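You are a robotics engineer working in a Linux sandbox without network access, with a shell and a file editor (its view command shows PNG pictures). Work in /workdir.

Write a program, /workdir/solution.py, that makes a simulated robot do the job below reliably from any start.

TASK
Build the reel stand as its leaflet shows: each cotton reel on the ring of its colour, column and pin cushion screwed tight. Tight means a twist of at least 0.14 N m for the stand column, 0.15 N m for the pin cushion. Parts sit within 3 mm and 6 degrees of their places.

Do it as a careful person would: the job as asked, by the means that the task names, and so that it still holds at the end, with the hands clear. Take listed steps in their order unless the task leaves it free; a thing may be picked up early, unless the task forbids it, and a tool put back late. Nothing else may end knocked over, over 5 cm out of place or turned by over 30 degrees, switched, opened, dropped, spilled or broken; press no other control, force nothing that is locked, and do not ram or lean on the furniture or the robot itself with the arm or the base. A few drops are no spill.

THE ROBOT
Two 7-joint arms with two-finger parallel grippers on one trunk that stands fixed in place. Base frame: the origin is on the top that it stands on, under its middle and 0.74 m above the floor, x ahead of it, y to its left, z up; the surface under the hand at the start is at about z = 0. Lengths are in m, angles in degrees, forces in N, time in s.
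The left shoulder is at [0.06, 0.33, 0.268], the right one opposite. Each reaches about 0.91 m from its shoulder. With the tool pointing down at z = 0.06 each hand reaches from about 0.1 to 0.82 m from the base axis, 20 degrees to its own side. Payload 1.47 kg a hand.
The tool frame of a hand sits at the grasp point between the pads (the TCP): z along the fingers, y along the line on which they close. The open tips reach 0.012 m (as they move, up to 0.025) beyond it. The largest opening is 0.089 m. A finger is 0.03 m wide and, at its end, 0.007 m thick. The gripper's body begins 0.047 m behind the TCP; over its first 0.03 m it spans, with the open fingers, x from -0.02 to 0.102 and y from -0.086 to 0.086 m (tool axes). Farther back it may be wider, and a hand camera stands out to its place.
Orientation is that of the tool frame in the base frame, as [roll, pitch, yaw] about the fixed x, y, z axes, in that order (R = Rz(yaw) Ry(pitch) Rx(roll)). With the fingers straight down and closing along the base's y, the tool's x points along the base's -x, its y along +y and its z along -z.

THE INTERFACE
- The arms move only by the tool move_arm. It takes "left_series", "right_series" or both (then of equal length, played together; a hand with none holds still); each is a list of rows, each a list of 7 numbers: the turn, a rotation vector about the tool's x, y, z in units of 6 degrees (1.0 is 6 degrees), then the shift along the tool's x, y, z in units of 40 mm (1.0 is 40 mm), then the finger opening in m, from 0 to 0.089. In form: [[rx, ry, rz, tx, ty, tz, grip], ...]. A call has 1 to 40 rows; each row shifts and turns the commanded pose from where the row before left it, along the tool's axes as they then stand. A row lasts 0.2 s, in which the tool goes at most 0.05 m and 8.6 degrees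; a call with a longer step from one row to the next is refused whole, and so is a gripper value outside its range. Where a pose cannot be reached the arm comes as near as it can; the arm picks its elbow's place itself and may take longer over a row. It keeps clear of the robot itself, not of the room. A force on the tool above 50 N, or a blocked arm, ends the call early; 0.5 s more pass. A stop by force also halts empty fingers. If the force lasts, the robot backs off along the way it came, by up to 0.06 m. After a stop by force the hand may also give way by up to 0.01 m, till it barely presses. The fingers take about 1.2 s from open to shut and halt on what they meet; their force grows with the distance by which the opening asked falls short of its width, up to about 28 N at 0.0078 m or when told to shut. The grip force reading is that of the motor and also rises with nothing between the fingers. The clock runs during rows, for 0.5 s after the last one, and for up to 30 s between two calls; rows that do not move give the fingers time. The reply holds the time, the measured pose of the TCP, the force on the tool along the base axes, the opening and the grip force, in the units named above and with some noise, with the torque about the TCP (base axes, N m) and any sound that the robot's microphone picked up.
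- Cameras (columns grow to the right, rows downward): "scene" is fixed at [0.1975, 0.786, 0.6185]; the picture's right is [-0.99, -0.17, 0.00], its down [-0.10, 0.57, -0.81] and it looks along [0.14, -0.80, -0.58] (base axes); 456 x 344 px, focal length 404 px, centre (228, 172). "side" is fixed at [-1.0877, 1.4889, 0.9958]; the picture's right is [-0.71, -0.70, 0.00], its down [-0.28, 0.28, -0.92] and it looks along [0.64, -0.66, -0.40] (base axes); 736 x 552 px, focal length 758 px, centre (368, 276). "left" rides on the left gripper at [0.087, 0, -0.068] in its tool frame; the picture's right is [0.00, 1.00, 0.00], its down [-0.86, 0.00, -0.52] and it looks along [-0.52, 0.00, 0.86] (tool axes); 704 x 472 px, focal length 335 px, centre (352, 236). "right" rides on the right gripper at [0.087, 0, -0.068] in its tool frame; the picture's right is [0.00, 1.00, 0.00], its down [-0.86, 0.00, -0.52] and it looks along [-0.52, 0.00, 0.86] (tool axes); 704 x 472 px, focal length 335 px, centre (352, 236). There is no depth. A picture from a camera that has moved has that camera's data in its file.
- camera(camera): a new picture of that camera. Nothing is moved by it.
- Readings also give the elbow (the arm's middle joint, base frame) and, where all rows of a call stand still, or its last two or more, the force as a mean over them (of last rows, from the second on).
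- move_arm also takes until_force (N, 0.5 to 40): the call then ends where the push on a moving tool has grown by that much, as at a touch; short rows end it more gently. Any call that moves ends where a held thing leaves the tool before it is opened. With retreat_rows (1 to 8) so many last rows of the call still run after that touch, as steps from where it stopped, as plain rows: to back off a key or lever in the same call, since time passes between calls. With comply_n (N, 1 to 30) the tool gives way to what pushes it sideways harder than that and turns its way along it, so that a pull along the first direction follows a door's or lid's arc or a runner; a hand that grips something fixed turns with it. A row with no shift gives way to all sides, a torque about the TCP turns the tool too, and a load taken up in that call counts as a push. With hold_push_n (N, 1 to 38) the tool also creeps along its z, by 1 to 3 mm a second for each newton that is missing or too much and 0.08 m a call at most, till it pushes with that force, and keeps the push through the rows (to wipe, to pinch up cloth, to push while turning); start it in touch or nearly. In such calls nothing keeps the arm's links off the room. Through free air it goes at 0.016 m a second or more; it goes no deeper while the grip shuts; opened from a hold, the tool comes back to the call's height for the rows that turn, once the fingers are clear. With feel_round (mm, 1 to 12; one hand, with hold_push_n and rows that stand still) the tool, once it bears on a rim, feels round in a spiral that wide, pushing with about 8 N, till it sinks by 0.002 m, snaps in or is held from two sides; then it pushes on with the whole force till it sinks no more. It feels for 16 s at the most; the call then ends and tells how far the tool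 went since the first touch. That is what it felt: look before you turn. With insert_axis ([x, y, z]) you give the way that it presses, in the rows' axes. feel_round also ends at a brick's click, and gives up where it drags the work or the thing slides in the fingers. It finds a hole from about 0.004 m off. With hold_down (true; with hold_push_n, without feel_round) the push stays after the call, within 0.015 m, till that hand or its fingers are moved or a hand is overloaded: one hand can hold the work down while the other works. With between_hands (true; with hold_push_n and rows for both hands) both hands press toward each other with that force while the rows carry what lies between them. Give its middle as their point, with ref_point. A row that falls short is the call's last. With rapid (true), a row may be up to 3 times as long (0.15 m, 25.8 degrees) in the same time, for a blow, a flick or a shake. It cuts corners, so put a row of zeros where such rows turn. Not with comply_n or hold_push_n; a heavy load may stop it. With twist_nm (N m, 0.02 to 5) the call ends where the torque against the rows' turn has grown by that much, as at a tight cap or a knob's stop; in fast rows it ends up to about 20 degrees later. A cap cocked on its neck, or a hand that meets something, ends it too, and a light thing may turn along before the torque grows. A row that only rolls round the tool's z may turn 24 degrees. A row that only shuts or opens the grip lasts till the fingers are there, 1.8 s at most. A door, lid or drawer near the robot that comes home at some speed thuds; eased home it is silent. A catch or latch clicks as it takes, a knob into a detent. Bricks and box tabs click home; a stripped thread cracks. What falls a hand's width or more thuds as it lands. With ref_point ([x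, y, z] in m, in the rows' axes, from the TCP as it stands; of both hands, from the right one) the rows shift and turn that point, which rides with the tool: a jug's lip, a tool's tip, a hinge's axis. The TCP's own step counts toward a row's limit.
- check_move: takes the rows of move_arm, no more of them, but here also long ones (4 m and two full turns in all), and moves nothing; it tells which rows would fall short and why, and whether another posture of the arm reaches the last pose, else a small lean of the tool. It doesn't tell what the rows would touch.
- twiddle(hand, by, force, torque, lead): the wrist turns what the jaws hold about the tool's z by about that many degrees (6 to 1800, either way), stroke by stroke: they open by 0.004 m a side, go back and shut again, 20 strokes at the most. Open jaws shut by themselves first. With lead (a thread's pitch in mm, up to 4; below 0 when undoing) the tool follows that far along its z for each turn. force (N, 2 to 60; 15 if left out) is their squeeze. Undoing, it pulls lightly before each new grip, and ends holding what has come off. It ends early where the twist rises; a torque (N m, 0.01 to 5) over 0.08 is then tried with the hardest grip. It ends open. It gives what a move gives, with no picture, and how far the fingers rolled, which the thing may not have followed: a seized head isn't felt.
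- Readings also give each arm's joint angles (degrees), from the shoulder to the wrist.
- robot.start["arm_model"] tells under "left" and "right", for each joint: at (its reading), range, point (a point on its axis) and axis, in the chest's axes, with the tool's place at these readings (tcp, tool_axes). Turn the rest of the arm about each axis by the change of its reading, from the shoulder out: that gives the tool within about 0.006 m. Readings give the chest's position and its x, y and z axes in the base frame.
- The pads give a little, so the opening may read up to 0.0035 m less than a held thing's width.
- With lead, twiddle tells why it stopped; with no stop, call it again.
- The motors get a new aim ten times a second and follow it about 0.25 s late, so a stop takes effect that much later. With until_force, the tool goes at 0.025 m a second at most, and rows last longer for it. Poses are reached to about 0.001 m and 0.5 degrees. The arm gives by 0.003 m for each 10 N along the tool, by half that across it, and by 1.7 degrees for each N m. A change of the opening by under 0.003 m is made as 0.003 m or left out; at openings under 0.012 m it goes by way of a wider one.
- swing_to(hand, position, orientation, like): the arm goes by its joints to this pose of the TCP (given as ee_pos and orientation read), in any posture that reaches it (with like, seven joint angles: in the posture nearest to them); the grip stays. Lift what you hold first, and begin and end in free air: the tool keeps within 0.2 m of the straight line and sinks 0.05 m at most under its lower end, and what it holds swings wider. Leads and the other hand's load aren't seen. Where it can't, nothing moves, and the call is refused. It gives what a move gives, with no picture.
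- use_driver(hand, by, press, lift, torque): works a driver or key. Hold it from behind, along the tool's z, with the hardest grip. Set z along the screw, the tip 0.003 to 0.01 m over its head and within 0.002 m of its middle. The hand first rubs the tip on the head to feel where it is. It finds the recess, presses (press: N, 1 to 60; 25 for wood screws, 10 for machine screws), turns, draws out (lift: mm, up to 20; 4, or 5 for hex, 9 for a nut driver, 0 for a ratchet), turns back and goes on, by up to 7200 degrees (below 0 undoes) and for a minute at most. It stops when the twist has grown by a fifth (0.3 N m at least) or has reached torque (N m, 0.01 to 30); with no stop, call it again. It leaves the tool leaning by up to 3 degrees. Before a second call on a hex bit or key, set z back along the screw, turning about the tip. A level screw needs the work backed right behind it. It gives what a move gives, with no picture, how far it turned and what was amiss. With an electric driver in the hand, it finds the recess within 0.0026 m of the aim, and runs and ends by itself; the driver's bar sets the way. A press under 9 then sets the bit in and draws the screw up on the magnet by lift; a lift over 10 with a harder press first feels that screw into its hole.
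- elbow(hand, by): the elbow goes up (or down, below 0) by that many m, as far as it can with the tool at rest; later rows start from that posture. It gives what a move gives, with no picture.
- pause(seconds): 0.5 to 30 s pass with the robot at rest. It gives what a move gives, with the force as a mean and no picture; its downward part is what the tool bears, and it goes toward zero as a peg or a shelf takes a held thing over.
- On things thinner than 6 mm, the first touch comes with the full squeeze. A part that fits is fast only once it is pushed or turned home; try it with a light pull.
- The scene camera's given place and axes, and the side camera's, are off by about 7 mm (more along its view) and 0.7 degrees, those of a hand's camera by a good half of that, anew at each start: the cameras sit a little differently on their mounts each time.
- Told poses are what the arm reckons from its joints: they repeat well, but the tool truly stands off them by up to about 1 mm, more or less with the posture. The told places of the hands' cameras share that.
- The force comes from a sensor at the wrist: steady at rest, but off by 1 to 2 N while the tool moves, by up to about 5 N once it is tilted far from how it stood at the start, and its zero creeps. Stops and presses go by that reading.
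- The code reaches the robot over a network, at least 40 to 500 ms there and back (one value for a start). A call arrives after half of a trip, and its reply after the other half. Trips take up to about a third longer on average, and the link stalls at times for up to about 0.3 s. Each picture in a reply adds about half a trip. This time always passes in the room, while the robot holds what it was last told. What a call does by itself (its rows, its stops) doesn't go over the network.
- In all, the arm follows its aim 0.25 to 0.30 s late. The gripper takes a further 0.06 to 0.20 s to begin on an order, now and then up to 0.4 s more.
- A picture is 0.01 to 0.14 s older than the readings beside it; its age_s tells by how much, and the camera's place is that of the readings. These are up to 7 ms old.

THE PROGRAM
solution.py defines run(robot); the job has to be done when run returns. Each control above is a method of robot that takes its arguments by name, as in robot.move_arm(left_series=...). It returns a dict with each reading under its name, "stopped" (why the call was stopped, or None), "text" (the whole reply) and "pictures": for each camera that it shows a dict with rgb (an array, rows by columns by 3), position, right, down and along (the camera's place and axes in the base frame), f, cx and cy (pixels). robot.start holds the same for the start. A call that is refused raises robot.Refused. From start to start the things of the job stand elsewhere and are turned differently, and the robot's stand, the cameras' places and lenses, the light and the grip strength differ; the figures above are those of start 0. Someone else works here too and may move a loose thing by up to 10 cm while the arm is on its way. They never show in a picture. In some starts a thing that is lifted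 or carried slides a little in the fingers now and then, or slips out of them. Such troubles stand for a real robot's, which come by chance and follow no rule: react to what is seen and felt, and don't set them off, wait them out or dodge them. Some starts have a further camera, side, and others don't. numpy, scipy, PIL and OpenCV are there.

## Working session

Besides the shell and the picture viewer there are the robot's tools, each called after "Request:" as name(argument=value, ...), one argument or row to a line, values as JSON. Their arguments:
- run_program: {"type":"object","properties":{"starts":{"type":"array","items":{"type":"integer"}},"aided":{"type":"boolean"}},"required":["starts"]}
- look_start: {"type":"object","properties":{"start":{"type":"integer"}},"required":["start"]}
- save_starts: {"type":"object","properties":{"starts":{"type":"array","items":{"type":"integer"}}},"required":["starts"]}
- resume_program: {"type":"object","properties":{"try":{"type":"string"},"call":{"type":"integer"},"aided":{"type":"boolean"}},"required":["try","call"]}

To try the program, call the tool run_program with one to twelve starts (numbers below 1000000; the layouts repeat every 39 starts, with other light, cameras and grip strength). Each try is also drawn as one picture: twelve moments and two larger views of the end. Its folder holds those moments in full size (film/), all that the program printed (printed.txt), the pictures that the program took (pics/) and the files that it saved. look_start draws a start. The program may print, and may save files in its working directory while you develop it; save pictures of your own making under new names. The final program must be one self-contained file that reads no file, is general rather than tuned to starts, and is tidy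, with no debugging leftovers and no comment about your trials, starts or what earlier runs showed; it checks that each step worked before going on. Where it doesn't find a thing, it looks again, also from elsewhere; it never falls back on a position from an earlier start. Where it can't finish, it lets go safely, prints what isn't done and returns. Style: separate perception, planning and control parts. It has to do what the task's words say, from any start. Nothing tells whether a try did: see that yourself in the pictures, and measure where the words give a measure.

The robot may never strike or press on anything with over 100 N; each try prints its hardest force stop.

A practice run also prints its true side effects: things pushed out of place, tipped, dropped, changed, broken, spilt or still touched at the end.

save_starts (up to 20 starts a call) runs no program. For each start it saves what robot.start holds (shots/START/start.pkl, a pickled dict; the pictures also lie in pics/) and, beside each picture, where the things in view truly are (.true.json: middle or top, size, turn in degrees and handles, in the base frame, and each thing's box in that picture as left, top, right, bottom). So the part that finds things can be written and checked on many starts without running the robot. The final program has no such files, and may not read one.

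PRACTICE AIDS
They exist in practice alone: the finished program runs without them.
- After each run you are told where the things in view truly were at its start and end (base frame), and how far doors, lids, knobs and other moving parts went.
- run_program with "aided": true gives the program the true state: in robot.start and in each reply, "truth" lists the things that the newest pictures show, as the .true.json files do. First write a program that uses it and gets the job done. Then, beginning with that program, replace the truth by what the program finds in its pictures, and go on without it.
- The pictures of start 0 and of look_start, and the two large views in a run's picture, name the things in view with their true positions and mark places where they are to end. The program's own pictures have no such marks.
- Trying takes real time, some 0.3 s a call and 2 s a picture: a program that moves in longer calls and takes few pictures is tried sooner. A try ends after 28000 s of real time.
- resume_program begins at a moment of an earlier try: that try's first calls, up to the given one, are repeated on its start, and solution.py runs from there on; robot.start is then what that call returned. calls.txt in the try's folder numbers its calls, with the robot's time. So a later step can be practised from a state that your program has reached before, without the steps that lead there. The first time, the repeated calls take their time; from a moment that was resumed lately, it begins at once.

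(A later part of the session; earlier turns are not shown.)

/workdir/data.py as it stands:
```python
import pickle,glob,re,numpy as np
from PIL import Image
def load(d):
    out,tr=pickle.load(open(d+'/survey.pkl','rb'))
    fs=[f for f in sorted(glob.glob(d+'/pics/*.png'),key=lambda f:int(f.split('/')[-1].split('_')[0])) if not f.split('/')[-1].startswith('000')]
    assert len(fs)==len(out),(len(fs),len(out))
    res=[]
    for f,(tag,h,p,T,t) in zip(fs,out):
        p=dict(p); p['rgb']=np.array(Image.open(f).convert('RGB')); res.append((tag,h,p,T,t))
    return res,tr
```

```bash
cd /workdir && cat src/e2_grasp.py src/f_arm.py
```

```text
# =============================================================================
# Planning: where to look from, how to hold a part and where to put it
# =============================================================================

POINTING_DOWN = np.diag([-1.0, 1.0, -1.0])
CAMERA_SLANT = angle_between(CAMERA_MOUNT[:3, 2], UP)
HOVER = 0.06
# The heights on each kind's axis that the pads take when it is turned over, and its width there.
WAISTS = {"column": ((0.068, 0.055, 0.080), 0.029), "pin": ((0.055, 0.062), 0.008), "reel": ((0.028, 0.020), 0.0296),
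          "thimble": ((0.011,), 0.0185), "dish": ((0.010,), 0.080), "cushion": ((0.039,), 0.050)}
# The same for a grasp from its upper end, with how far behind the fingertips that place may lie, best first.
SHOULDERS = {"column": (0.085, 0.029, (0.020, 0.012)), "pin": (0.064, 0.008, (0.012, 0.008)),
             "reel": (0.038, 0.0296, (0.013, 0.008)), "thimble": (0.014, 0.018, (0.008, 0.005)),
             "dish": (0.012, 0.080, (0.007, 0.004)), "cushion": (0.039, 0.050, (0.013, 0.009))}


def viewpoint(target, distance, azimuth, elevation, raised=0.0):
    """The tool pose from which the hand's camera sees the target, that many degrees above its picture's middle."""
    toward_eye = heading(azimuth) * np.cos(np.radians(elevation)) + UP * np.sin(np.radians(elevation))
    rotation = turn(UP, azimuth - 180) @ turn(EY, elevation - 90 + CAMERA_SLANT + raised) @ POINTING_DOWN
    return pose(target + distance * toward_eye - rotation @ CAMERA_MOUNT[:3, 3], rotation)


@dataclass(eq=False)
class Grasp:
    """How a part lies in the tool frame, its width there, and what counts against holding it so."""
    hold: np.ndarray
    width: float
    cost: float = 0.0
    slack: float = 0.014

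    @property
    def opening(self):
        return min(self.width + self.slack, WIDE_OPEN)

    @property
    def lean(self):
        return angle_between(self.hold[:3, 2], -UP)

    def tools(self, place, rolls):
        """Tool poses round the axis of the part at a place; at roll 0 and 180 the fingers close along a level line."""
        frame = pose(place[:3, 3], axes_along(place[:3, 2], UP))
        return np.array([frame @ pose(rotation=turn(UP, roll)) @ inverse(self.hold) for roll in rolls])

    def aligned(self, tool, place):
        """The tool pose, turned least from the given one, with which the part is at the place."""
        rotation = Rotation.align_vectors([place[:3, 2]], [tool[:3, :3] @ self.hold[:3, 2]])[0].as_matrix() @ tool[:3, :3]
        return pose(place[:3, 3] - rotation @ self.hold[:3, 3], rotation)


def grasp_at(width, height, depth, lean=0.0, forward=0.0, cost=0.0):
    """A grasp with the part's upper end toward the palm, or leaning from there toward the camera."""
    rotation = turn(EY, -lean) @ POINTING_DOWN
    pinch = np.array([forward, 0, fingertip_reach(width) - depth])
    return Grasp(pose(pinch - height * rotation[:, 2], rotation), width, cost)


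def with_narrow_openings(grasps):
    return sorted(grasps + [replace(grasp, slack=0.007, cost=grasp.cost + 1) for grasp in grasps],
                  key=lambda grasp: grasp.cost)


def top_grasps(part):
    height, width, depths = SHOULDERS[part.kind]
    return with_narrow_openings([grasp_at(width, height, depth, cost=0.5 * rank) for rank, depth in enumerate(depths)])


def leaning_grasps(part, tilt):
    """Grasps with which the part can be brought to the given tilt."""
    heights, width = WAISTS[part.kind]
    halfway = (part.tilt + tilt) / 2
    grasps = [grasp_at(width, height, depth, side * (halfway + off), forward,
                       abs(off) / 40 + 0.3 * rank + (0.014 - depth) / 0.008 + abs(forward) / 0.012)
              for rank, height in enumerate(heights) for side in (1, -1) for off in (0, -8, 8, -15, 15, -30, 30, 45)
              for depth in (0.014, 0.009, 0.005, 0.002) for forward in (0, -0.009, 0.009)
              if max(abs(halfway + off - part.tilt), abs(halfway + off - tilt)) < 68]
    return with_narrow_openings([grasp for grasp in grasps if (
        part.shape.distance(carry(inverse(grasp.hold), PALM[:, :3])) - PALM[:, 3]).min() > 3 * MM])


def next_tilt(part):
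    """The tilt at which a part is set down next; one move turns it by little more than a right angle."""
    return 0 if part.tilt < 108 else 70 if part.kind == "cushion" else 90


def look_height(part):
    """How far over its seat a held part leaves the camera a view of its mate."""
    return FITTINGS[part.kind].entry + (0.09 if part.kind == "dish" else 0.025)


@dataclass(eq=False)
class Reach:
    """A tool pose at a part, the pose from which it is approached, and the posture there."""
    tool: np.ndarray
    above: np.ndarray
    joints: np.ndarray
    cost: float


@dataclass(eq=False)
class Plan:
    """Which arm takes a part and how; tilt is that at which it is set down, or None if it goes onto the stand."""
    arm: object
    grasp: Grasp
    reach: Reach
    cost: float
    tilt: float = None


class Planner:
    """Chooses grasps and tool poses that are free and within an arm's reach."""

    def __init__(self, space):
        self.space, self.scene = space, space.scene
        self.failed = []

    def viewpoints(self, arm, target, distance, elevations, unlike=(), ignore=()):
        """Free tool poses that show the target, with their postures; the nearest first, unlike given azimuths."""
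        others, around, options = self.scene.things(but=ignore), target + 0.01 * spokes(1, 1), []
        for azimuth in range(0, 360, 30):
            if any(abs((azimuth - other + 180) % 360 - 180) < 55 for other in unlike):
                continue
            for rank, elevation in enumerate(elevations):
                tool = viewpoint(target, distance, azimuth, elevation, 4)
                if self.space.hand_gap(tool, arm.opening)[0] > 0.018:
                    eye = carry(tool, CAMERA_MOUNT[:3, 3])
                    hidden = np.any([thing.hides(eye, around) for thing in others], 0).mean()
                    options.append((4 * hidden + 0.7 * rank + separation(arm.pose, tool)[1] / 120, azimuth, tool))
        for _, azimuth, tool in sorted(options, key=lambda option: option[0]):
            found = self.space.postures(arm, [tool])
            if found and found[1] < 4:
                yield tool, found[0][0], azimuth

    def free_tools(self, part, grasp, tools, away, ignore=()):
        """Those tool poses that leave the hand room at the part and on its way out: (cost, tool, tool above)."""
        ignore = [part, *ignore]
        tips = placed(tools, finger_spheres(grasp.width))
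        over_floor = (tips[..., 2] - tips[..., 3] - self.scene.floor(tips[..., :3])).min(1)
        tools = tools[(tools[:, 2, 2] < -0.35) & (over_floor > 0.8 * MM)]
        gaps = np.full(len(tools), 1.0)
        for share, opening in ((0, grasp.opening), (0, grasp.width), (0.15, grasp.opening), (0.35, grasp.opening),
                               (0.65, grasp.opening), (1, grasp.opening), (1, WIDE_OPEN)):
            if not len(tools):
                return []
            raised = [shifted(tool, share * away) for tool in tools]
            gaps = np.minimum(gaps, self.space.hand_gap(raised, opening, ignore, floor=False) - 4 * MM * (share == 1))
            tools, gaps = tools[gaps > 0.5 * MM], gaps[gaps > 0.5 * MM]
        if not len(tools):
            return []
        sight = spheres(np.linspace(CAMERA_MOUNT[:3, 3], carry(grasp.hold, part.shape.middle), 12)[:-3], 14 * MM)
        blocked = np.any([self.space.room_gap(placed(np.array([shifted(tool, rise * UP) for tool in tools]), sight),
                                              ignore, floor=False) < 0 for rise in (0.02, HOVER)], 0)
        return [(grasp.cost + (max(0, 0.01 - gap) / 0.005) ** 2 + 2 * hidden, tool, shifted(tool, away))
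                for gap, hidden, tool in zip(gaps, blocked, tools)]

    def reach(self, arm, options, most=6):
        """The best of the options that the arm can reach; those like an earlier failure count as worse."""
        def price(option):
            cost, tool, _ = option
            alike = sum(other is arm and separation(tool, failed)[0] < 0.03 and separation(tool, failed)[1] < 25
                        for other, failed in self.failed)
            return cost + 2 * alike + separation(arm.pose, tool)[1] / 500

        reaches = []
        for cost, (_, tool, above) in sorted(zip(map(price, options), options), key=lambda each: each[0]):
            if reaches and (len(reaches) == most or min(each.cost for each in reaches) < cost + 0.3):
                break
            found = self.space.postures(arm, [above, tool])
            if found:
                reaches.append(Reach(tool, above, found[0][0], cost + found[1]))
        return min(reaches, key=lambda each: each.cost, default=None)

    def to_part(self, arm, part, grasp):
        rolls = range(0, 360, 15) if part.tilt < 25 or part.tilt > 155 else (0, 180, -15, 15, 165, 195, -30, 30, 150, 210)
        tools = grasp.tools(part.pose, rolls)
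        options = self.free_tools(part, grasp, tools, HOVER * UP)
        return self.reach(arm, [(cost + 4 * abs(tool[2, 1]), tool, above) for cost, tool, above in options])

    def to_seat(self, arm, part, grasp):
        seat, stand = self.scene.seat(part), self.scene.stand()
        top = max(other.at(other.shape.height)[2] for other in stand)
        away = max(look_height(part), top + 0.02 - seat[2, 3]) * seat[:3, 2]
        mates = [other for other in stand if np.linalg.norm((other.pose - seat)[:2, 3]) < 0.02]
        tight = replace(grasp, slack=0.007)
        return self.reach(arm, self.free_tools(part, tight, grasp.tools(seat, range(0, 360, 15)), away, mates))

    def to_floor(self, arm, part, grasp, tilt):
        for spot in self.free_spots(part):
            tools = np.concatenate([grasp.tools(rest_pose(part.shape, self.scene, spot, azimuth, tilt), (0, 180))
                                    for azimuth in range(0, 360, 30)]) if tilt else \
                grasp.tools(pose(spot), range(0, 360, 20))
            reach = self.reach(arm, self.free_tools(part, replace(grasp, slack=0.014), tools, HOVER * UP), most=3)
            if reach:
                return reach
        return None

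    def free_spots(self, part):
        """Level places on the board, roomy ones near the part first."""
        half = BOARD_SIZE[:2] / 2 - 0.05
        spots = carry(self.scene.board.pose, grid(np.arange(-half[0], half[0], 0.015),
                                                  np.arange(-half[1], half[1], 0.015), [BOARD_SIZE[2]]))
        room = np.min([thing.distance(spots + 0.012 * UP) for thing in self.scene.things(but=[part])], 0)
        cost = np.maximum(0, 0.08 - room) / 0.015 + np.maximum(0, 0.26 - spots[:, 0]) / 0.05 \
            + np.linalg.norm((spots - part.middle)[:, :2], axis=1) / 0.15
        chosen = []
        for index in np.argsort(cost):
            if room[index] > part.shape.radius + 0.012 and all(np.linalg.norm(spots[index] - spot) > 0.06 for spot in chosen):
                chosen.append(spots[index])
        return chosen[:4]

    def _best_plan(self, part, grasps, tilt):
        best = None
        for arm in sorted(self.space.arms.values(), key=lambda arm: np.linalg.norm(arm.pose[:3, 3] - part.middle)):
            handicap, found = 0.4 * (np.abs(arm.joints - arm.waiting).max() < 0.1), 0
            for grasp in grasps:
                if found == 4 or (best and best.cost < 2 * grasp.cost + handicap + 0.6):
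                    break
                pick = self.to_part(arm, part, grasp)
                place = pick and (self.to_seat(arm, part, grasp) if tilt is None else self.to_floor(arm, part, grasp, tilt))
                if place:
                    found += 1
                    if not best or pick.cost + place.cost + handicap < best.cost:
                        best = Plan(arm, grasp, pick, pick.cost + place.cost + handicap, tilt)
        return best

    def plan(self, part):
        """Onto the stand if the part can be taken as it must be held there, else to a better place on the board."""
        plan = self._best_plan(part, top_grasps(part), None) if part.tilt < 25 else None
        if not plan and part.kind == "pin":
            plan = self._best_plan(part, leaning_grasps(part, 0), None)
        return plan or self.plan_move(part)

    def plan_move(self, part):
        return None if part.kind == "pin" else self._best_plan(part, leaning_grasps(part, next_tilt(part)), next_tilt(part))

    def foot_shift(self):
        """A short, free shift after which the foot lies flat and firm; None if it does so already."""
        scene, foot = self.scene, self.scene.foot
        shifts = grid(*[np.arange(-0.046, 0.047, 0.002)] * 2, [0])
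        shifts = shifts[np.linalg.norm(shifts, axis=1) < 0.0465]
        inside = scene.inside_board(foot.at(0) + shifts)
        firmness = np.where(inside < -foot.shape.radius - 4 * MM, 0.055, np.minimum(inside, 0.055))
        length = np.linalg.norm(shifts, axis=1)
        if firmness[length.argmin()] > 0.042:
            return None
        free = np.ones(len(shifts), bool)
        for thing in scene.things(but=scene.stand()):
            room = [np.linalg.norm((foot.at(0) + share * shifts)[:, None, :2] - thing.hull()[:, :2], axis=-1).min(1)
                    - foot.shape.radius for share in (0, 0.5, 1)]
            free &= np.min(room, 0) > np.minimum(8 * MM, room[0] - MM)
        best = np.argmax(np.where(free, firmness - 0.1 * length, -1))
        return shifts[best] if firmness[best] > firmness[length.argmin()] + 8 * MM else None

    def plan_drag(self, shift):
        """The foot is drawn by its stud, with a finger behind it."""
        foot, grasp, plans = self.scene.foot, grasp_at(0.008, FOOT_TOP + 9 * MM, 5 * MM), []
        tools = grasp.tools(foot.pose, range(0, 360, 10))
        ignore = self.scene.stand()
        options = [(cost + 2 * (1 - abs(tool[:3, 1] @ unit(shift))), tool, above)
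                   for cost, tool, above in self.free_tools(foot, grasp, tools, HOVER * UP, ignore)
                   if self.space.hand_gap(shifted(tool, shift), grasp.opening, ignore, floor=False)[0] > 3 * MM]
        for arm in self.space.arms.values():
            reach = self.reach(arm, options)
            if reach:
                plans.append(Plan(arm, grasp, reach, reach.cost))
        return min(plans, key=lambda plan: plan.cost, default=None)
# =============================================================================
# Control: one arm
# =============================================================================

class Setback(Exception):
    """A step did not work out; it may be tried again."""


class Refusal(Setback):
    """The robot did not take an order."""


class Arm:
    """Moves one arm, and keeps its readings, its commanded pose and what it holds."""

    def __init__(self, robot, name):
        self.robot, self.name = robot, name
        chest = pose(robot.start["chest position"], np.transpose(robot.start["chest axes"]))
        self.kinematics = Kinematics(robot.start["arm_model"][name], chest)
        self.camera = Camera()
        self.grip = WIDE_OPEN
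        self.load, self.grasp = None, None
        self._read(robot.start)
        self.aim = self.pose
        self.waiting = self.joints

    def _read(self, reply):
        def value(key):
            return np.array(reply[f"{self.name}_{key}"], float)

        self.reply, self.stopped = reply, reply["stopped"]
        self.pose = pose(value("ee_pos"), Rotation.from_euler("xyz", value("orientation"), degrees=True).as_matrix())
        self.joints = np.radians(value("joint angles"))
        self.opening = float(value("opening"))

    def _order(self, control, **arguments):
        try:
            self._read(control(**arguments))
        except self.robot.Refused as refusal:
            raise Refusal(f"the robot refused an order ({refusal})") from refusal

    @property
    def holding(self):
        """Whether the fingers are as far apart as the load is wide."""
        return bool(self.load) and abs(self.opening - self.grasp.width) < 4.5 * MM

    def load_spheres(self):
        return spheres(carry(self.grasp.hold, self.load.shape.rings(8)), 3 * MM)

    def _rows(self, targets, step, swivel):
        rows, last = [], self.aim
        for target in targets:
            distance, angle = separation(last, target)
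            count = int(np.ceil(max(distance / step, angle / swivel, 1e-6)))
            stations = [between(last, target, k / count) for k in range(count + 1)]
            for before, after in zip(stations, stations[1:]):
                change = inverse(before) @ after
                rotvec = Rotation.from_matrix(change[:3, :3]).as_rotvec(degrees=True)
                rows.append(([*(rotvec / 6), *(change[:3, 3] / 0.04), self.grip], after))
            last = target
        return rows

    def move(self, *targets, step=0.02, swivel=6.0, rest=0, **options):
        """Go straight through the targets, then rest for some rows. False if the move was stopped."""
        rows = self._rows(targets, step, swivel)
        rows += [([0.0] * 6 + [self.grip], rows[-1][1] if rows else self.aim)] * rest
        for first in range(0, len(rows), 40):
            batch = rows[first:first + 40]
            series = [[float(value) for value in row] for row, _ in batch]
            self._order(self.robot.move_arm, **{f"{self.name}_series": series}, **options)
            self.aim = self.pose if self.stopped or "hold_push_n" in options else batch[-1][1]
            if self.stopped:
                return False
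        return True

    def glide(self, *targets, **options):
        """A straight move that has to arrive."""
        if not self.move(*targets, **options):
            raise Setback(f"a move ended early ({self.stopped})")
        if separation(self.pose, targets[-1])[0] > 6 * MM:
            raise Setback("a move fell short")

        if opening != self.grip:
            self.grip = float(np.clip(opening, 0, WIDE_OPEN))
            self.move(rest=1)

    def swing(self, target, joints):
        orientation = Rotation.from_matrix(target[:3, :3]).as_euler("xyz", degrees=True)
        self._order(self.robot.swing_to, hand=self.name, position=target[:3, 3].tolist(),
                    orientation=orientation.tolist(), like=np.degrees(joints).tolist())
        self.aim = self.pose if self.stopped else target
        if self.stopped:
            raise Setback(f"a swing ended early ({self.stopped})")

    def twiddle(self, degrees, pitch, torque, squeeze):
        """Turn what is between the fingers, which end open: how far they rolled, and whether the twist stopped them."""
        self._order(self.robot.twiddle, hand=self.name, by=degrees, force=squeeze, torque=torque,
                    lead=float(np.copysign(pitch / MM, degrees)))
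        self.aim, self.grip = self.pose, self.opening
        return abs(self.reply.get("fingers rolled", 0.0)), "torque asked" in (self.stopped or "")

    def pause(self, seconds=0.5):
        self._order(self.robot.pause, seconds=seconds)

    def picture(self):
        return self.robot.camera(camera=self.name)["pictures"][self.name]
```

```bash
cd /workdir && cat src/g_look.py
```

```text
# =============================================================================
# Control: getting about and looking
# =============================================================================

SURVEY_LANES = {"right": (-0.04, -0.22, -0.40), "left": (0.04, 0.20, 0.36)}
# A sweep goes out along the lanes and back: the x of the point looked at, the azimuth and the elevation.
SWEEPS = (((0.33, 180, 70), (0.26, 0, 65)), ((0.42, 150, 62), (0.20, -35, 72)), ((0.28, 215, 75), (0.34, 40, 70)))
LOOSE_PARTS = [("dish", ""), ("column", ""), ("cushion", "")] + [("reel", colour) for colour in COLOURS] + [("thimble", "")]
# The least match with which a thing counts as seen.
SEEN = {"column": 0.42, "pin": 0.36, "reel": 0.40, "thimble": 0.27, "dish": 0.50, "cushion": 0.45}
FIXTURE_SEEN = 0.5


class Lookout:
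    """Takes the hands about, and keeps the scene up to date from their cameras."""

    def __init__(self, robot):
        self.scene = Scene()
        self.arms = {name: Arm(robot, name) for name in HANDS}
        self.space = Space(self.scene, self.arms)
        self.planner = Planner(self.space)
        self.sweeps = 0
        self.close_ups = {}

    def travel(self, arm, tool, joints):
        """Swing to the tool pose by a free way, with the other arm out of it."""
        other = self.space.other(arm)
        if np.abs(other.joints - other.waiting).max() > 0.1:
            self.park(other)
        barred = []
        while len(barred) < 4:
            way = self.space.way(arm, joints, barred)
            if way is None:
                break
            try:
                for posture in way:
                    arm.swing(tool if posture is way[-1] else arm.kinematics.tools(posture)[0], posture)
                return
            except Refusal:
                barred.append((arm.joints, posture))
        raise Setback("there is no free way for the arm")

    def go(self, arm, tool):
        found = self.space.postures(arm, [tool])
        if not found:
            raise Setback("a place is out of reach")
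        self.travel(arm, tool, found[0][0])

    def park(self, arm):
        side = 1 if arm.name == "left" else -1
        tool = pose([0.30, 0.54 * side, 0.32], turn(UP, 30 * side) @ POINTING_DOWN)
        if separation(arm.pose, tool)[0] > 0.01:
            self.go(arm, tool)
        arm.waiting = arm.joints

    def look(self, arm):
        arm.pause()
        return View(arm.picture(), arm.camera, arm.pose, arm.opening, self.space.robot_hulls(arm))

    def sweep(self):
        """Views of the whole table; each sweep takes them from other sides than the last."""
        (near, far), views = SWEEPS[self.sweeps % len(SWEEPS)], []
        for name, lanes in SURVEY_LANES.items():
            arm, own = self.arms[name], []
            self.park(self.space.other(arm))
            for (x, azimuth, elevation), y in [(near, y) for y in lanes] + [(far, y) for y in lanes[::-1]]:
                with suppress(Setback):
                    self.go(arm, viewpoint(np.array([x, y, 0]), 0.37, azimuth, elevation))
                    own.append(self.look(arm))
            if own and not self.sweeps:
                balance_colours(arm.camera, own)
            views += own
        self.sweeps += 1
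        if not views:
            raise Setback("the table cannot be seen")
        return views

    def close_views(self, arm, target, count, ignore, distance=0.17, elevations=(56, 68, 80)):
        """Views of a place from several sides."""
        views, azimuths = [], []
        for _ in range(count):
            for tool, joints, azimuth in islice(self.planner.viewpoints(arm, target, distance, elevations, azimuths, ignore), 4):
                with suppress(Setback):
                    self.travel(arm, tool, joints)
                    views.append(self.look(arm))
                    azimuths.append(azimuth)
                    break
        return views

    def survey(self):
        """Find everything, and set each camera's mount right by the foot's rings."""
        scene, views = self.scene, self.sweep()
        scene.parts.clear()
        self.read_fixtures(views)
        scene.parts += [Part("pin", place, colour) for place, colour in zip(scene.pin_places(), COLOURS)]
        scene.parts.append(Part("peg", pose(), fitted=True))
        scene.move_foot(scene.foot.pose)
        for arm in (self.arms["left"], self.arms["right"]):
            own = [view for view in views if view.camera is arm.camera]
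            close = self.close_views(arm, scene.foot.at(FOOT_TOP), 4, scene.stand(), 0.19, (60, 75))
            self.calibrate(arm.camera, own, close)
        foot = scene.foot.pose
        self.read_fixtures(views)
        scene.move_foot(foot)
        for kind, colour in LOOSE_PARTS:
            part = Part(kind, pose(), colour)
            part.pose, _ = find_part(views, scene, part)
            scene.parts.append(part)

    def calibrate(self, camera, far, close):
        scene = self.scene
        fit = fit_outline(far + close, scene.foot, foot_edges, [6, 6, 6, 5, 5, 6], (14, 10, 8, 5, 3, 2, 2), camera=camera)
        if len(close) < 2 or min(fit_outline([view], replace(scene.foot, pose=fit.pose), foot_edges, [0] * 6, (2,)).support
                                 for view in close) < 0.5:
            camera.mount = CAMERA_MOUNT.copy()
            raise Setback("the views of the foot do not agree")
        scene.move_foot(fit.pose)

    def read_fixtures(self, views):
        scene = self.scene
        foot, foot_match = find_foot(Evidence(views))
        evidence = Evidence(views, [foot])
        board, board_match = find_board(evidence)
        block, block_match = find_block(evidence, board)
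        leaflet, leaflet_match = find_leaflet(evidence, board)
        if min(foot_match, board_match) < FIXTURE_SEEN or (not scene.block and min(block_match, leaflet_match) < FIXTURE_SEEN):
            raise Setback("the foot, the board, the pin block or the leaflet was not found")
        for thing, outline in ((board, board_edges), (block, block_edges), (leaflet, leaflet_edges)):
            thing.pose = fit_outline(views, thing, outline, [6, 6, 0, 0, 0, 2]).pose
        stored = [pin for pin in scene.parts if scene.stored(pin)]
        scene.board, scene.foot = board, scene.foot or foot
        scene.leaflet = leaflet if leaflet_match > FIXTURE_SEEN else scene.leaflet
        if block_match > FIXTURE_SEEN - 0.2:
            self.move_block(block, stored)
        if judge_foot(views, scene) < 0.5:
            scene.move_foot(fit_outline(views, foot, foot_edges, [5, 5, 3, 4, 4, 4]).pose)

    def move_block(self, block, stored):
        for pin in stored:
            pin.pose = block.pose @ inverse(self.scene.block.pose) @ pin.pose
        self.scene.block = block

    def read_foot(self, views, held=(), loose=False):
        """Refit the stand; if it is not where it was, search the views for it. True if it has moved."""
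        scene, before = self.scene, self.scene.foot.pose
        on_it = scene.stand()[1:]
        outline, hiding = stand_edges([part for part in on_it if part.kind == "column"]), on_it + list(held)
        spread = [4, 4, 2, 4, 4, 4] if loose else [2, 2, 0.2, 0.1, 0.1, 2]
        fit = fit_outline(views, scene.foot, outline, spread, (9, 5, 3, 2, 2), hiding)
        if fit.support < 0.45:
            found, _ = find_foot(Evidence(views, held), scene.foot.middle[:2] + [[-0.2], [0.2]])
            scene.move_foot(found.pose)
            fit = fit_outline(views, scene.foot, outline, [4, 4, 1, 2, 2, 4], (9, 5, 3, 2, 2), hiding)
        if fit.support < 0.45 or fit.count < 25:
            scene.move_foot(before)
            raise Setback("the foot is not to be seen")
        scene.move_foot(fit.pose)
        return separation(before, fit.pose)[0] > 6 * MM or separation(before, fit.pose)[1] > 6

    def look_at_foot(self, loose=False):
        scene = self.scene
        for arm in self.arms_near(scene.foot):
            views = self.close_views(arm, scene.foot.at(FOOT_TOP), 3, scene.stand(), 0.24, (60, 72))
            if len(views) > 1:
                self.read_foot(views, loose=loose)
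                return views
        raise Setback("the foot cannot be looked at")

    def arms_near(self, part):
        """The arms, the one better placed for the part first."""
        def cost(arm):
            distance = np.linalg.norm((arm.kinematics.shoulder - part.middle)[:2])
            return abs(distance - 0.42) + 0.08 * (np.abs(arm.joints - arm.waiting).max() < 0.1)

        return sorted(self.arms.values(), key=cost)

    def inspect(self, part):
        """Look closely, from two sides, round where the part was. True if it is there."""
        scene, views = self.scene, []
        for arm in self.arms_near(part):
            views += self.close_views(arm, part.middle, 2 - len(views), [part])
        if not views:
            return False
        place, match = find_part(views, scene, part, part.middle[:2] + [[-0.15], [0.15]], [part.middle])
        on_mate, mate_match = find_on_mates(views, scene, part)
        if mate_match > match - 0.03:
            place, match = on_mate, mate_match
        if match < SEEN[part.kind]:
            return False
        moved = np.linalg.norm(carry(place, part.shape.middle) - part.middle) > 0.04
        part.pose, self.close_ups = straightened(scene, replace(part, pose=place)), {part: views}
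        return self.inspect(part) if moved else True

    def locate(self, part):
        """Find a part that is not on the stand: where it was, else anywhere on the table."""
        if self.inspect(part):
            return
        views = self.sweep()
        self.read_fixtures(views)
        for other in self.scene.parts:
            if other is not part and not other.fitted and not self.scene.stored(other) \
                    and judge(views, other, self.scene.things(but=[other, part])) < SEEN[other.kind]:
                place, match = find_part(views, self.scene, other)
                other.pose = place if match > SEEN[other.kind] else other.pose
        for place, match in sorted([find_part(views, self.scene, part), find_on_mates(views, self.scene, part)],
                                   key=lambda found: -found[1]):
            if match > SEEN[part.kind] - 0.1:
                part.pose = place
                if self.inspect(part):
                    return
        raise Setback("it was not found")

    def confirm(self, arm, part):
        """A last look from above the part, just before the hand goes down to it."""
        scene, view = self.scene, self.look(arm)
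        others = scene.things(but=[part])
        if scene.stored(part):
            fit = fit_outline([view], scene.block, block_edges, [2, 2, 0.3, 0, 0, 1], (6, 3, 2), scene.parts)
            self.move_block(replace(scene.block, pose=fit.pose), [pin for pin in scene.parts if scene.stored(pin)])
            trial, least = part, 0.2
        else:
            trial, _ = polished(self.close_ups.get(part, []) + [view], part, part.pose, others, (2, 2, 2, 3, 3, 0))
            least = SEEN[part.kind] - 0.05
        if polished([view], trial, trial.pose, others, (0.7, 0.7, 0.7, 1, 1, 0))[1] < least:
            raise Setback("it is not where it was")
        part.pose = straightened(scene, trial)

    def read_load(self, arm):
        """See how the held part lies in the fingers."""
        part, view = arm.load, self.look(arm)
        if not arm.holding:
            raise Setback("it slipped out of the fingers")
        hold, match = find_in_hand(view, part, arm.grasp.hold)
        if match > SEEN[part.kind] - 0.15:
            arm.grasp = replace(arm.grasp, hold=hold)
        part.pose = arm.pose @ arm.grasp.hold
        return view

    def is_home(self, views, part):
        """Whether the views show the part in its seat."""
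        place, match = find_on_mates(views, self.scene, part)
        offset = carry(inverse(self.scene.seat(part)), carry(place, part.shape.middle)) - part.shape.middle
        return match > SEEN[part.kind] - 0.08 and np.abs(offset).max() < 2.8 * MM \
            and angle_between(place[:3, 2], self.scene.foot.axis) < 6
```

```bash
cd /workdir && cat src/h_handle.py src/i_build.py
```

```text
# =============================================================================
# Control: taking, setting down, fitting and screwing
# =============================================================================

class Handler:
    """The moves that touch a part. Each checks its outcome and raises a Setback if that is amiss."""

    def __init__(self, lookout):
        self.lookout, self.scene, self.planner = lookout, lookout.scene, lookout.planner

    def approach(self, arm, reach):
        self.planner.failed.append((arm, reach.tool))
        self.lookout.travel(arm, reach.above, reach.joints)

    def close_on(self, arm, part, grasp, tool):
        """From above the tool pose, go down and shut the fingers on the part."""
        above = shifted(tool, HOVER * UP)
        arm.grip = grasp.opening
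        arm.glide(above, rest=5)
        if not arm.move(tool, step=0.004, until_force=7) and separation(arm.pose, tool)[0] > 2.5 * MM:
            raise Setback("the fingers met something on their way down")
        arm.set_grip(0.0)
        found = inverse(arm.pose) @ part.pose
        hold = pose(found[:3, 3] * [1, 0, 1], axes_along(found[:3, 2] * [1, 0, 1], grasp.hold[:3, 0]))
        arm.load, arm.grasp = part, replace(grasp, hold=hold)
        if not arm.holding:
            arm.load = None
            arm.set_grip(grasp.opening)
            raise Setback("the fingers did not close on it as they should")

    def take(self, plan, part):
        arm, grasp = plan.arm, plan.grasp
        self.approach(arm, plan.reach)
        self.lookout.confirm(arm, part)
        self.close_on(arm, part, grasp, grasp.aligned(plan.reach.tool, part.pose))
        arm.glide(shifted(arm.aim, HOVER * UP), step=0.012)

    def release(self, arm, way_out, slack=0.014):
        part = arm.load
        part.pose, arm.load = arm.pose @ arm.grasp.hold, None
        arm.set_grip(min(arm.grasp.width + slack, WIDE_OPEN))
        self.withdraw(arm, way_out)

    @staticmethod
    def withdraw(arm, way_out):
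        arm.glide(shifted(arm.aim, way_out), step=0.012)
        arm.set_grip(WIDE_OPEN)

    def set_down(self, arm, tilt):
        """Put the load on a free place of the board, at the given tilt."""
        part = arm.load
        reach = self.planner.to_floor(arm, part, arm.grasp, tilt)
        if not reach:
            raise Setback("there is no place to set it down")
        meant = reach.tool @ arm.grasp.hold
        self.approach(arm, reach)
        self.lookout.read_load(arm)
        tool = arm.grasp.aligned(reach.tool, meant)
        arm.glide(shifted(tool, 8 * MM * UP), step=0.012)
        arm.move(shifted(tool, -8 * MM * UP), step=MM, until_force=3.5)
        self.release(arm, HOVER * UP)

    def bring_over_seat(self, arm):
        """Carry the load to above the stand and look; the way out from its seat."""
        part = arm.load
        for _ in range(4):
            reach = self.planner.to_seat(arm, part, arm.grasp)
            if not reach:
                raise Setback("it cannot be brought to its seat as it is held")
            before = arm.grasp.hold
            self.approach(arm, reach)
            view = self.lookout.read_load(arm)
            foot_moved = self.lookout.read_foot([view], [part])
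            if part.kind == "reel" and self.recolour(view, part):
                continue
            if not foot_moved and separation(before, arm.grasp.hold)[1] < 5:
                return reach.above[:3, 3] - reach.tool[:3, 3]
        raise Setback("the part or the stand keeps moving")

    def recolour(self, view, reel):
        """If the held reel is clearly of another colour than was thought, swap the two names."""
        colour, share = thread_colour([view], reel, ())
        twin = next(other for other in self.scene.all("reel") if other.colour == colour)
        if twin is reel or twin.fitted or share < 0.6:
            return False
        reel.colour, twin.colour = twin.colour, reel.colour
        return True

    def insert(self, arm):
        """Bring the load onto its mate, down to its seat or to where its thread begins; the way out from there."""
        part, scene = arm.load, self.scene
        way_out, fitting = self.bring_over_seat(arm), FITTINGS[arm.load.kind]
        for attempt in range(3):
            if attempt or np.linalg.norm(way_out) > look_height(part) + 0.02:
                arm.glide(arm.grasp.aligned(arm.aim, scene.seat(part, look_height(part))), step=0.005, until_force=8)
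                if self.lookout.read_foot([self.lookout.read_load(arm)], [part]):
                    raise Setback("the stand has moved")
            arm.glide(arm.grasp.aligned(arm.aim, scene.seat(part, fitting.entry + 8 * MM)), step=0.008, rest=1)
            if self.press_home(arm, fitting):
                return way_out
        raise Setback("it does not go onto its mate")

    def press_home(self, arm, fitting):
        home = arm.grasp.aligned(arm.aim, self.scene.seat(arm.load, fitting.thread))
        axis = self.scene.foot.axis

        def gap():
            return (arm.pose[:3, 3] - home[:3, 3]) @ axis

        arm.move(shifted(home, -3 * MM * axis), step=1.5 * MM, until_force=5)
        if gap() > 2 * MM and arm.holding:
            arm.move(rest=6, hold_push_n=9, feel_round=4, insert_axis=(-axis @ arm.pose[:3, :3]).tolist())
        if not arm.holding:
            raise Setback("it slipped out of the fingers")
        return gap() < (2.5 * MM if fitting.thread else fitting.entry - 7 * MM)

    def screw(self, arm):
        """Screw the load, which rests on its thread, tight; the fingers end open round it."""
        part, fitting = arm.load, FITTINGS[arm.load.kind]
        true_grasp = top_grasps(part)[0]
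        coaxial = true_grasp.aligned(arm.aim, self.scene.seat(part, fitting.thread))
        part.pose, arm.load = self.scene.seat(part), None
        if np.linalg.norm(np.cross((arm.pose - coaxial)[:3, 3], part.axis)) > 1.2 * MM or separation(arm.pose, coaxial)[1] > 2:
            arm.set_grip(true_grasp.opening)
            arm.glide(coaxial, step=0.003, swivel=2, rest=1)
        left, confirmed = 360 * (fitting.thread / fitting.pitch + 3), 0
        while left > 0 and confirmed < 2:
            rolled, tight = arm.twiddle(40 if confirmed else 540, fitting.pitch, TIGHT, 12)
            confirmed = confirmed + 1 if tight else 0
            left -= max(rolled, 40)
        if confirmed < 2:
            raise Setback("it does not get tight")

    def fit(self, arm):
        """Put the load on the stand and see that it is home."""
        part = arm.load
        way_out = self.insert(arm)
        if FITTINGS[part.kind].thread:
            self.screw(arm)
            self.withdraw(arm, way_out + 0.02 * UP)
        else:
            self.release(arm, way_out, slack=0.007)
        part.pose = self.scene.seat(part)
        view = self.lookout.look(arm)
        with suppress(Setback):
            self.lookout.read_foot([view], [part])
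        if not self.lookout.is_home([view], part) and not self.lookout.is_home(self.lookout.look_at_foot(), part):
            raise Setback("it is not home")
        part.pose, part.fitted = self.scene.seat(part), True

    def drag_foot(self, shift):
        foot, plan = self.scene.foot, self.planner.plan_drag(shift)
        if not plan:
            raise Setback("its stud cannot be reached")
        arm = plan.arm
        self.approach(arm, plan.reach)
        if self.lookout.read_foot([self.lookout.look(arm)]):
            raise Setback("it has moved")
        end = foot.at(0) + shift
        end[2] = BOARD_SIZE[2] * (self.scene.inside_board(end) > 0)
        self.close_on(arm, foot, plan.grasp, plan.grasp.aligned(plan.reach.tool, foot.pose))
        try:
            arm.move(arm.grasp.aligned(arm.aim, pose(end)), step=0.003, swivel=1, rest=2, until_force=35)
        finally:
            before, held, arm.load = foot.pose, arm.pose @ arm.grasp.hold, None
            self.scene.move_foot(pose(held[:3, 3], axes_along(held[:3, 2], before[:3, 0])))
            arm.set_grip(plan.grasp.opening)
        self.withdraw(arm, HOVER * UP)

    def recover(self):
        """After a setback: have both hands empty, open and well above the table."""
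        for arm in self.lookout.arms.values():
            part = arm.load
            if part:
                arm.pause()
                part.pose = arm.pose @ arm.grasp.hold
            if arm.holding:
                self.rise(arm)
                for tilt in (90,) if part.kind == "pin" else (next_tilt(part), 90, part.tilt):
                    with suppress(Setback):
                        if arm.holding:
                            self.set_down(arm, tilt)
            if arm.holding:
                arm.move(shifted(arm.aim, -arm.pose[2, 3] * UP), step=0.003, until_force=4)
                arm.set_grip(arm.grasp.opening)
            if arm.load:
                part.pose = rest_pose(part.shape, self.scene, carry(arm.pose @ arm.grasp.hold, part.shape.middle), 0, 90)
                arm.load = None
            self.rise(arm)
            arm.set_grip(WIDE_OPEN)

    @staticmethod
    def rise(arm):
        arm.aim = arm.pose if separation(arm.pose, arm.aim)[0] > 6 * MM else arm.aim
        if arm.pose[2, 3] < 0.2:
            arm.move(shifted(arm.aim, (0.22 - arm.pose[2, 3]) * UP), step=0.012)
# =============================================================================
# The job
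# =============================================================================

class Builder:
    """Goes through the leaflet's steps in their order."""

    TRIES = 6

    def __init__(self, robot):
        self.lookout = Lookout(robot)
        self.handler = Handler(self.lookout)
        self.scene, self.planner = self.lookout.scene, self.lookout.planner
        self.doubted = set()

    def attempt(self, name, action, *arguments):
        """Do something; after a setback, clear the hands and tell so."""
        try:
            action(*arguments)
        except Setback as setback:
            print(f"Setback with {name}: {setback}.")
            with suppress(Setback):
                self.handler.recover()
            return False
        self.planner.failed.clear()
        return True

    def lay_foot_flat(self):
        shift = self.planner.foot_shift()
        if shift is not None:
            try:
                self.handler.drag_foot(shift)
            finally:
                self.handler.recover()
                self.lookout.look_at_foot(loose=True)
        if self.scene.foot.tilt > 2.5:
            raise Setback("it does not lie flat")

    def make_room(self, part):
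        """Move the nearest loose neighbour of a part that cannot be taken."""
        neighbours = [other for other in self.scene.parts if other is not part and not other.fitted and other.kind != "pin"]
        neighbour = min(neighbours, key=lambda other: part.distance(other.hull()).min(), default=None)
        if neighbour and part.distance(neighbour.hull()).min() < 0.06:
            self.lookout.locate(neighbour)
            plan = self.planner.plan_move(neighbour)
            if plan:
                self.handler.take(plan, neighbour)
                self.handler.set_down(plan.arm, plan.tilt)
                return
        raise Setback("there is no way to take it")

    def mount(self, part):
        """Bring a part onto the stand, first turning it upright if need be."""
        scene, doubted = self.scene, part in self.doubted
        self.doubted.add(part)
        for _ in range(5):
            if doubted or not scene.stored(part):
                self.lookout.locate(part)
            if doubted and not FITTINGS[part.kind].thread and self.lookout.is_home(self.lookout.close_ups[part], part):
                part.pose, part.fitted = scene.seat(part), True
                return
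            plan = self.planner.plan(part)
            if not plan:
                self.make_room(part)
                continue
            self.handler.take(plan, part)
            if plan.tilt is None:
                self.handler.fit(plan.arm)
                return
            self.handler.set_down(plan.arm, plan.tilt)
        raise Setback("it does not stay upright")

    def mount_all(self, kind):
        for _ in range(self.TRIES):
            for part in self.scene.all(kind):
                if not part.fitted:
                    self.attempt(f"the {part.name}", self.mount, part)
        return all(part.fitted for part in self.scene.all(kind))

    def check_stand(self):
        views = self.lookout.look_at_foot()
        for part in self.scene.parts:
            if part.kind in ("reel", "thimble", "dish", "cushion") and not self.lookout.is_home(views, part):
                print(f"The {part.name} does not seem to be home.")

    def build(self):
        """Returns what is not done."""
        if not any(self.attempt("the survey", self.lookout.survey) for _ in range(3)):
            return ["everything, as the parts were not found"]
        any(self.attempt("the foot", self.lay_foot_flat) for _ in range(3))
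        if all(map(self.mount_all, FITTINGS)):
            self.attempt("the last check", self.check_stand)
        return [f"the {part.name}" for kind in FITTINGS for part in self.scene.all(kind) if not part.fitted]

    def clear_hands(self):
        for arm in sorted(self.lookout.arms.values(), key=lambda arm: -np.abs(arm.joints - arm.waiting).max()):
            self.attempt(f"clearing the {arm.name} hand", self.lookout.park, arm)


def run(robot):
    builder = Builder(robot)
    missing = builder.build()
    builder.clear_hands()
    print("Not done: " + ", ".join(missing) + "." if missing else "The reel stand is built.")
```

```bash
cd /workdir && cat dry.py lib.py exp/common.py vis.py; ls; ls exp runs
```

```text
from lib import *
import sys,time
START=pickle.load(open('shots/0/start.pkl','rb'))
class FakeRobot:
    class Refused(Exception): pass
    def __init__(s,st): s.start=st
N=dict(sw=0)
def f_move(self,*T,**o):
    for t in T:
        n=int(separation(self.aim,t)[0]/0.03)+1; a=self.aim
        for k in range(1,n+1):
            q,ok=self.kinematics.solve(between(a,t,k/n),self.joints[None],margin=0.02); self.joints=q[0]
        if not ok[0]: print('   MOVE SHORT',t[:3,3])
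        self.aim=self.pose=t
    self.opening=self.grip if self.grip>0 else 0.03; self.stopped=None
    return True
def f_swing(self,t,q): self.joints=q; self.aim=self.pose=t; N['sw']+=1
Arm.move=f_move; Arm.swing=f_swing; Arm.pause=lambda s,x=0:None; Arm.holding=property(lambda s:bool(s.load)); Arm.twiddle=lambda s,*a:(0,True)
Lookout.look=lambda s,a:None; Lookout.confirm=lambda *a:None; Lookout.is_home=lambda *a:True; Lookout.read_foot=lambda *a,**k:False
def rl(s,arm): arm.load.pose=arm.pose@arm.grasp.hold
Lookout.read_load=rl; Handler.recolour=lambda *a:False
def insp(s,part):
    v=[]
    for arm in s.arms_near(part): v+=s.close_views(arm,part.middle,2-len(v),[part])
    if len(v)<2: print('   only',len(v),'views of',part.name,part.middle)
    s.close_ups={part:v}; return True
Lookout.inspect=insp
def ph(s,arm,f): arm.move(arm.grasp.aligned(arm.aim,s.scene.seat(arm.load,f.thread))); return True
Handler.press_home=ph
_sd=Handler.set_down
def sd(s,arm,tilt):
    p=arm.load; _sd(s,arm,tilt); p.pose=rest_pose(p.shape,s.scene,p.middle,bearing(p.axis),tilt)
Handler.set_down=sd
_plan=Planner.plan
def plan(s,part):
    t=time.time(); p=_plan(s,part); t=time.time()-t
    if not p: print('   NO PLAN',part.name,part.middle,round(part.tilt),round(t,1))
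    elif p.cost>5 or t>6 or (p.tilt is not None and part.tilt<25): print('   plan',part.name,part.middle,round(part.tilt),'->',p.tilt,p.arm.name,'cost %.1f lean %.0f t %.1f'%(p.cost,p.grasp.lean,t))
    return p
Planner.plan=plan
import json
def layout(k,rng):
    tr={}
    for f in glob.glob(f'shots/{k}/pics/*.true.json')+glob.glob(f'shots/{k}/*.true.json'):
        j=json.load(open(f)); j=j if isinstance(j,list) else j.get('things',j)
        for t in j: tr[(t['name'],tuple(t['centre']))]=t
    ts=true_scene(list(tr.values()))
    for p,c in zip(sorted(ts.all('pin'),key=lambda p:p.pose[1,3]),COLOURS): p.colour=c
    for p,c in zip(ts.all('reel'),COLOURS): p.colour=c
    if ts.foot.tilt>2: ts.foot.pose=pose(ts.foot.middle*[1,1,0]+[0.002,0,0.008],axes_along(turn(EY,-6)@UP,ts.foot.pose[:3,0]))
    for p in ts.parts:
        if p.tilt>3:
            m,best=p.middle,None
            for az in rng.permutation(72)*5:
                q=replace(p,pose=rest_pose(p.shape,ts,m,az,p.tilt)); pts=np.vstack([q.hull(),np.linspace(q.at(0),q.at(q.shape.height),8)])
                c=max(0,abs(q.middle[2]-m[2])-0.0015)+max(0,-min(o.distance(pts).min() for o in ts.things([p])))
                if best is None or c<best[0]-1e-4: best=(c,q.pose)
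            p.pose=best[1]
    return ts
if __name__=='__main__':
  for k in map(int,sys.argv[1:]):
    t0=time.time(); N['sw']=0; ts=layout(k,np.random.default_rng(k)); b=Builder(FakeRobot(pickle.load(open(f'shots/{k}/start.pkl','rb')))); b.TRIES=2
    set_scene(b.scene,scene_state(ts)); b.scene.parts.append(Part('peg',pose(),fitted=True)); b.scene.move_foot(b.scene.foot.pose)
    lo=b.lookout; print('layout',k,'shift',b.planner.foot_shift())
    lo.park(lo.arms['left']); lo.park(lo.arms['right']); lo.survey=lambda:None
    m=b.build(); b.clear_hands(); print('   missing',m,'swings',N['sw'],'t',round(time.time()-t0),flush=True)
import glob
for _f in sorted(glob.glob('/workdir/src/*.py'))+['/workdir/exp/common.py']: exec(compile(open(_f).read(),_f,'exec'))
from vis import save
from data import load
def overlay(view,things,pad=12,size=360,outline=None,body=None):
    """crop around things[0] with its model edges"""
    E=[carry(t.pose,visible_edges(view,t,t.pose,outline or (foot_edges if t.kind=='foot' else turned_edges),()).points) for t in things]
    if not len(E[0]): return np.zeros((size,size,3),np.uint8)
    uv=view.project(E[0]); c=(uv.min(0)+uv.max(0))/2; r=(uv.max(0)-uv.min(0)).max()/2+pad; k=size/(2*r)
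    M=np.array([[k,0,k*(r-c[0]+0.5)-0.5],[0,k,k*(r-c[1]+0.5)-0.5]])
    im=cv2.warpAffine(view.rgb,M,(size,size),flags=cv2.INTER_CUBIC)
    for e in E:
        for p in (view.project(e)-c+r)*k-0.5: cv2.circle(im,tuple(np.round(p*16).astype(int).tolist()),14,(0,255,255),-1,cv2.LINE_AA,4)
    return im
# ---- development helpers
import pickle, json, re, time as _time, traceback
np.set_printoptions(precision=4, suppress=True, linewidth=160)
KINDS={'round stand foot':'foot','reel pin':'pin','cotton reel':'reel','steel thimble':'thimble','button dish':'dish','stand column':'column','pin cushion':'cushion'}
def note(arm):
    return [l for l in arm.reply['text'].split('\n') if not re.match(r'(left|right)[_ ]|chest|time',l)]
def true_part(t,azimuth=None):
    k=KINDS[t['name']]; c=np.array(t['centre'])
    az=t['yaw'] if azimuth is None else azimuth
    a=heading(az)*np.sin(np.radians(t['tilt']))+UP*np.cos(np.radians(t['tilt']))
    R=axes_along(a,heading(t['yaw']+90))
    return Part(k,pose(c-a*t['size'][2]/2,R))
def true_scene(things):
    sc=Scene()
    sc.parts=[true_part(t) for t in things if t['name'] in KINDS]
    sc.foot=sc.all('foot')[0]; sc.parts.remove(sc.foot)
    pins=sorted(sc.all('pin'),key=lambda p:p.pose[1,3]); mid=pins[2].pose[:3,3]; d=unit(pins[-1].pose[:3,3]-pins[0].pose[:3,3])
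    R=turn(UP,bearing(d)-90)
    sc.block=Box(pose([mid[0],mid[1],0.009],R),BLOCK_SIZE)
    sc.board=Box(pose(mid*[1,1,0]-R@[0.075,0.205,0],R),BOARD_SIZE)
    lf=[t for t in things if 'leaflet' in t['name']]
    if lf:
        R2=turn(UP,lf[0]['yaw']+90); sc.leaflet=Leaflet(pose(np.array(lf[0]['centre'])*[1,1,0]-R2@[0.0965,0,0],R2))
    else: sc.leaflet=Leaflet(pose(carry(sc.board.pose,[0.165,-0.03,0])))
    return sc
def scene_state(sc):
    return dict(board=sc.board and sc.board.pose,block=sc.block and sc.block.pose,leaflet=sc.leaflet and sc.leaflet.pose,foot=sc.foot and sc.foot.pose,parts=[(p.kind,p.pose,p.colour,p.fitted) for p in sc.parts])
def set_scene(sc,s):
    if s['board'] is not None: sc.board,sc.block,sc.leaflet,sc.foot=Box(s['board'],BOARD_SIZE),Box(s['block'],BLOCK_SIZE),Leaflet(s['leaflet']),Part('foot',s['foot'])
    sc.parts[:]=[Part(*p) for p in s['parts']]
    return sc
import numpy as np, cv2, pickle, glob
from PIL import Image
from dev0 import *
def camR(p): return np.array([p['right'],p['down'],p['along']]).T
def proj(p,X):
    d=(np.asarray(X)-p['position'])@camR(p); return d[...,:2]/d[...,2:]*p['f']+[p['cx'],p['cy']]
def ortho(p,o,u,v,ur,vr,res,grid=0.01,lab=2,gain=1.0):
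    U,V=np.meshgrid(np.arange(ur[0],ur[1],res),np.arange(vr[1],vr[0],-res))
    uv=proj(p,np.array(o)+U[...,None]*np.array(u)+V[...,None]*np.array(v)).astype(np.float32)-0.5
    im=cv2.remap(p['rgb'],uv[...,0],uv[...,1],cv2.INTER_CUBIC)
    im=(255*(im/255.)**(1/gain)).astype(np.uint8)
    ov=im.copy()
    for k in range(int(np.ceil(ur[0]/grid)),int(ur[1]/grid)+1):
        x=int(round((k*grid-ur[0])/res)); cv2.line(ov,(x,0),(x,im.shape[0]),(0,255,255),1)
    for k in range(int(np.ceil(vr[0]/grid)),int(vr[1]/grid)+1):
        y=int(round((vr[1]-k*grid)/res)); cv2.line(ov,(0,y),(im.shape[1],y),(0,255,255),1)
    im=cv2.addWeighted(im,0.75,ov,0.25,0)
    for k in range(int(np.ceil(ur[0]/grid)),int(ur[1]/grid)+1):
        if k%lab==0: cv2.putText(im,str(int(round(k*grid*1000))),(int((k*grid-ur[0])/res)-8,12),0,0.35,(255,255,0),1)
    for k in range(int(np.ceil(vr[0]/grid)),int(vr[1]/grid)+1):
        if k%lab==0: cv2.putText(im,str(int(round(k*grid*1000))),(0,int((vr[1]-k*grid)/res)+4),0,0.35,(255,255,0),1)
    return im
def save(ims,cols,name='v.png'):
    h=max(i.shape[0] for i in ims); w=max(i.shape[1] for i in ims)
    ims=[np.pad(i,((0,h-i.shape[0]),(0,w-i.shape[1]),(0,0))) for i in ims]
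    while len(ims)%cols: ims.append(np.zeros_like(ims[0]))
    Image.fromarray(np.vstack([np.hstack(ims[i:i+cols]) for i in range(0,len(ims),cols)])).save(name)
O006.pkl
S.pkl
__pycache__
build.sh
cal0.py
col1.py
col2.py
data.py
dev0.py
dry.py
exp
lib.py
m1.py
m2.py
m3.py
m4.py
m_scene.png
pics
runs
shots
solution.py
src
start0
t_find.py
t_kin.py
tab.py
v.png
v2.png
vis.py
x005.npy
x006.pkl
exp:
common.py
e1.py
e2.py
e3.py
e4.py
e5.py
e6.py

runs:
003_start0
004_start0
005_start2
006_start7
007_start39
007_start42
007_start45
007_start54
007_start57
007_start76
008_start7
009_start7
010_start7
011_start7
012_start7
```

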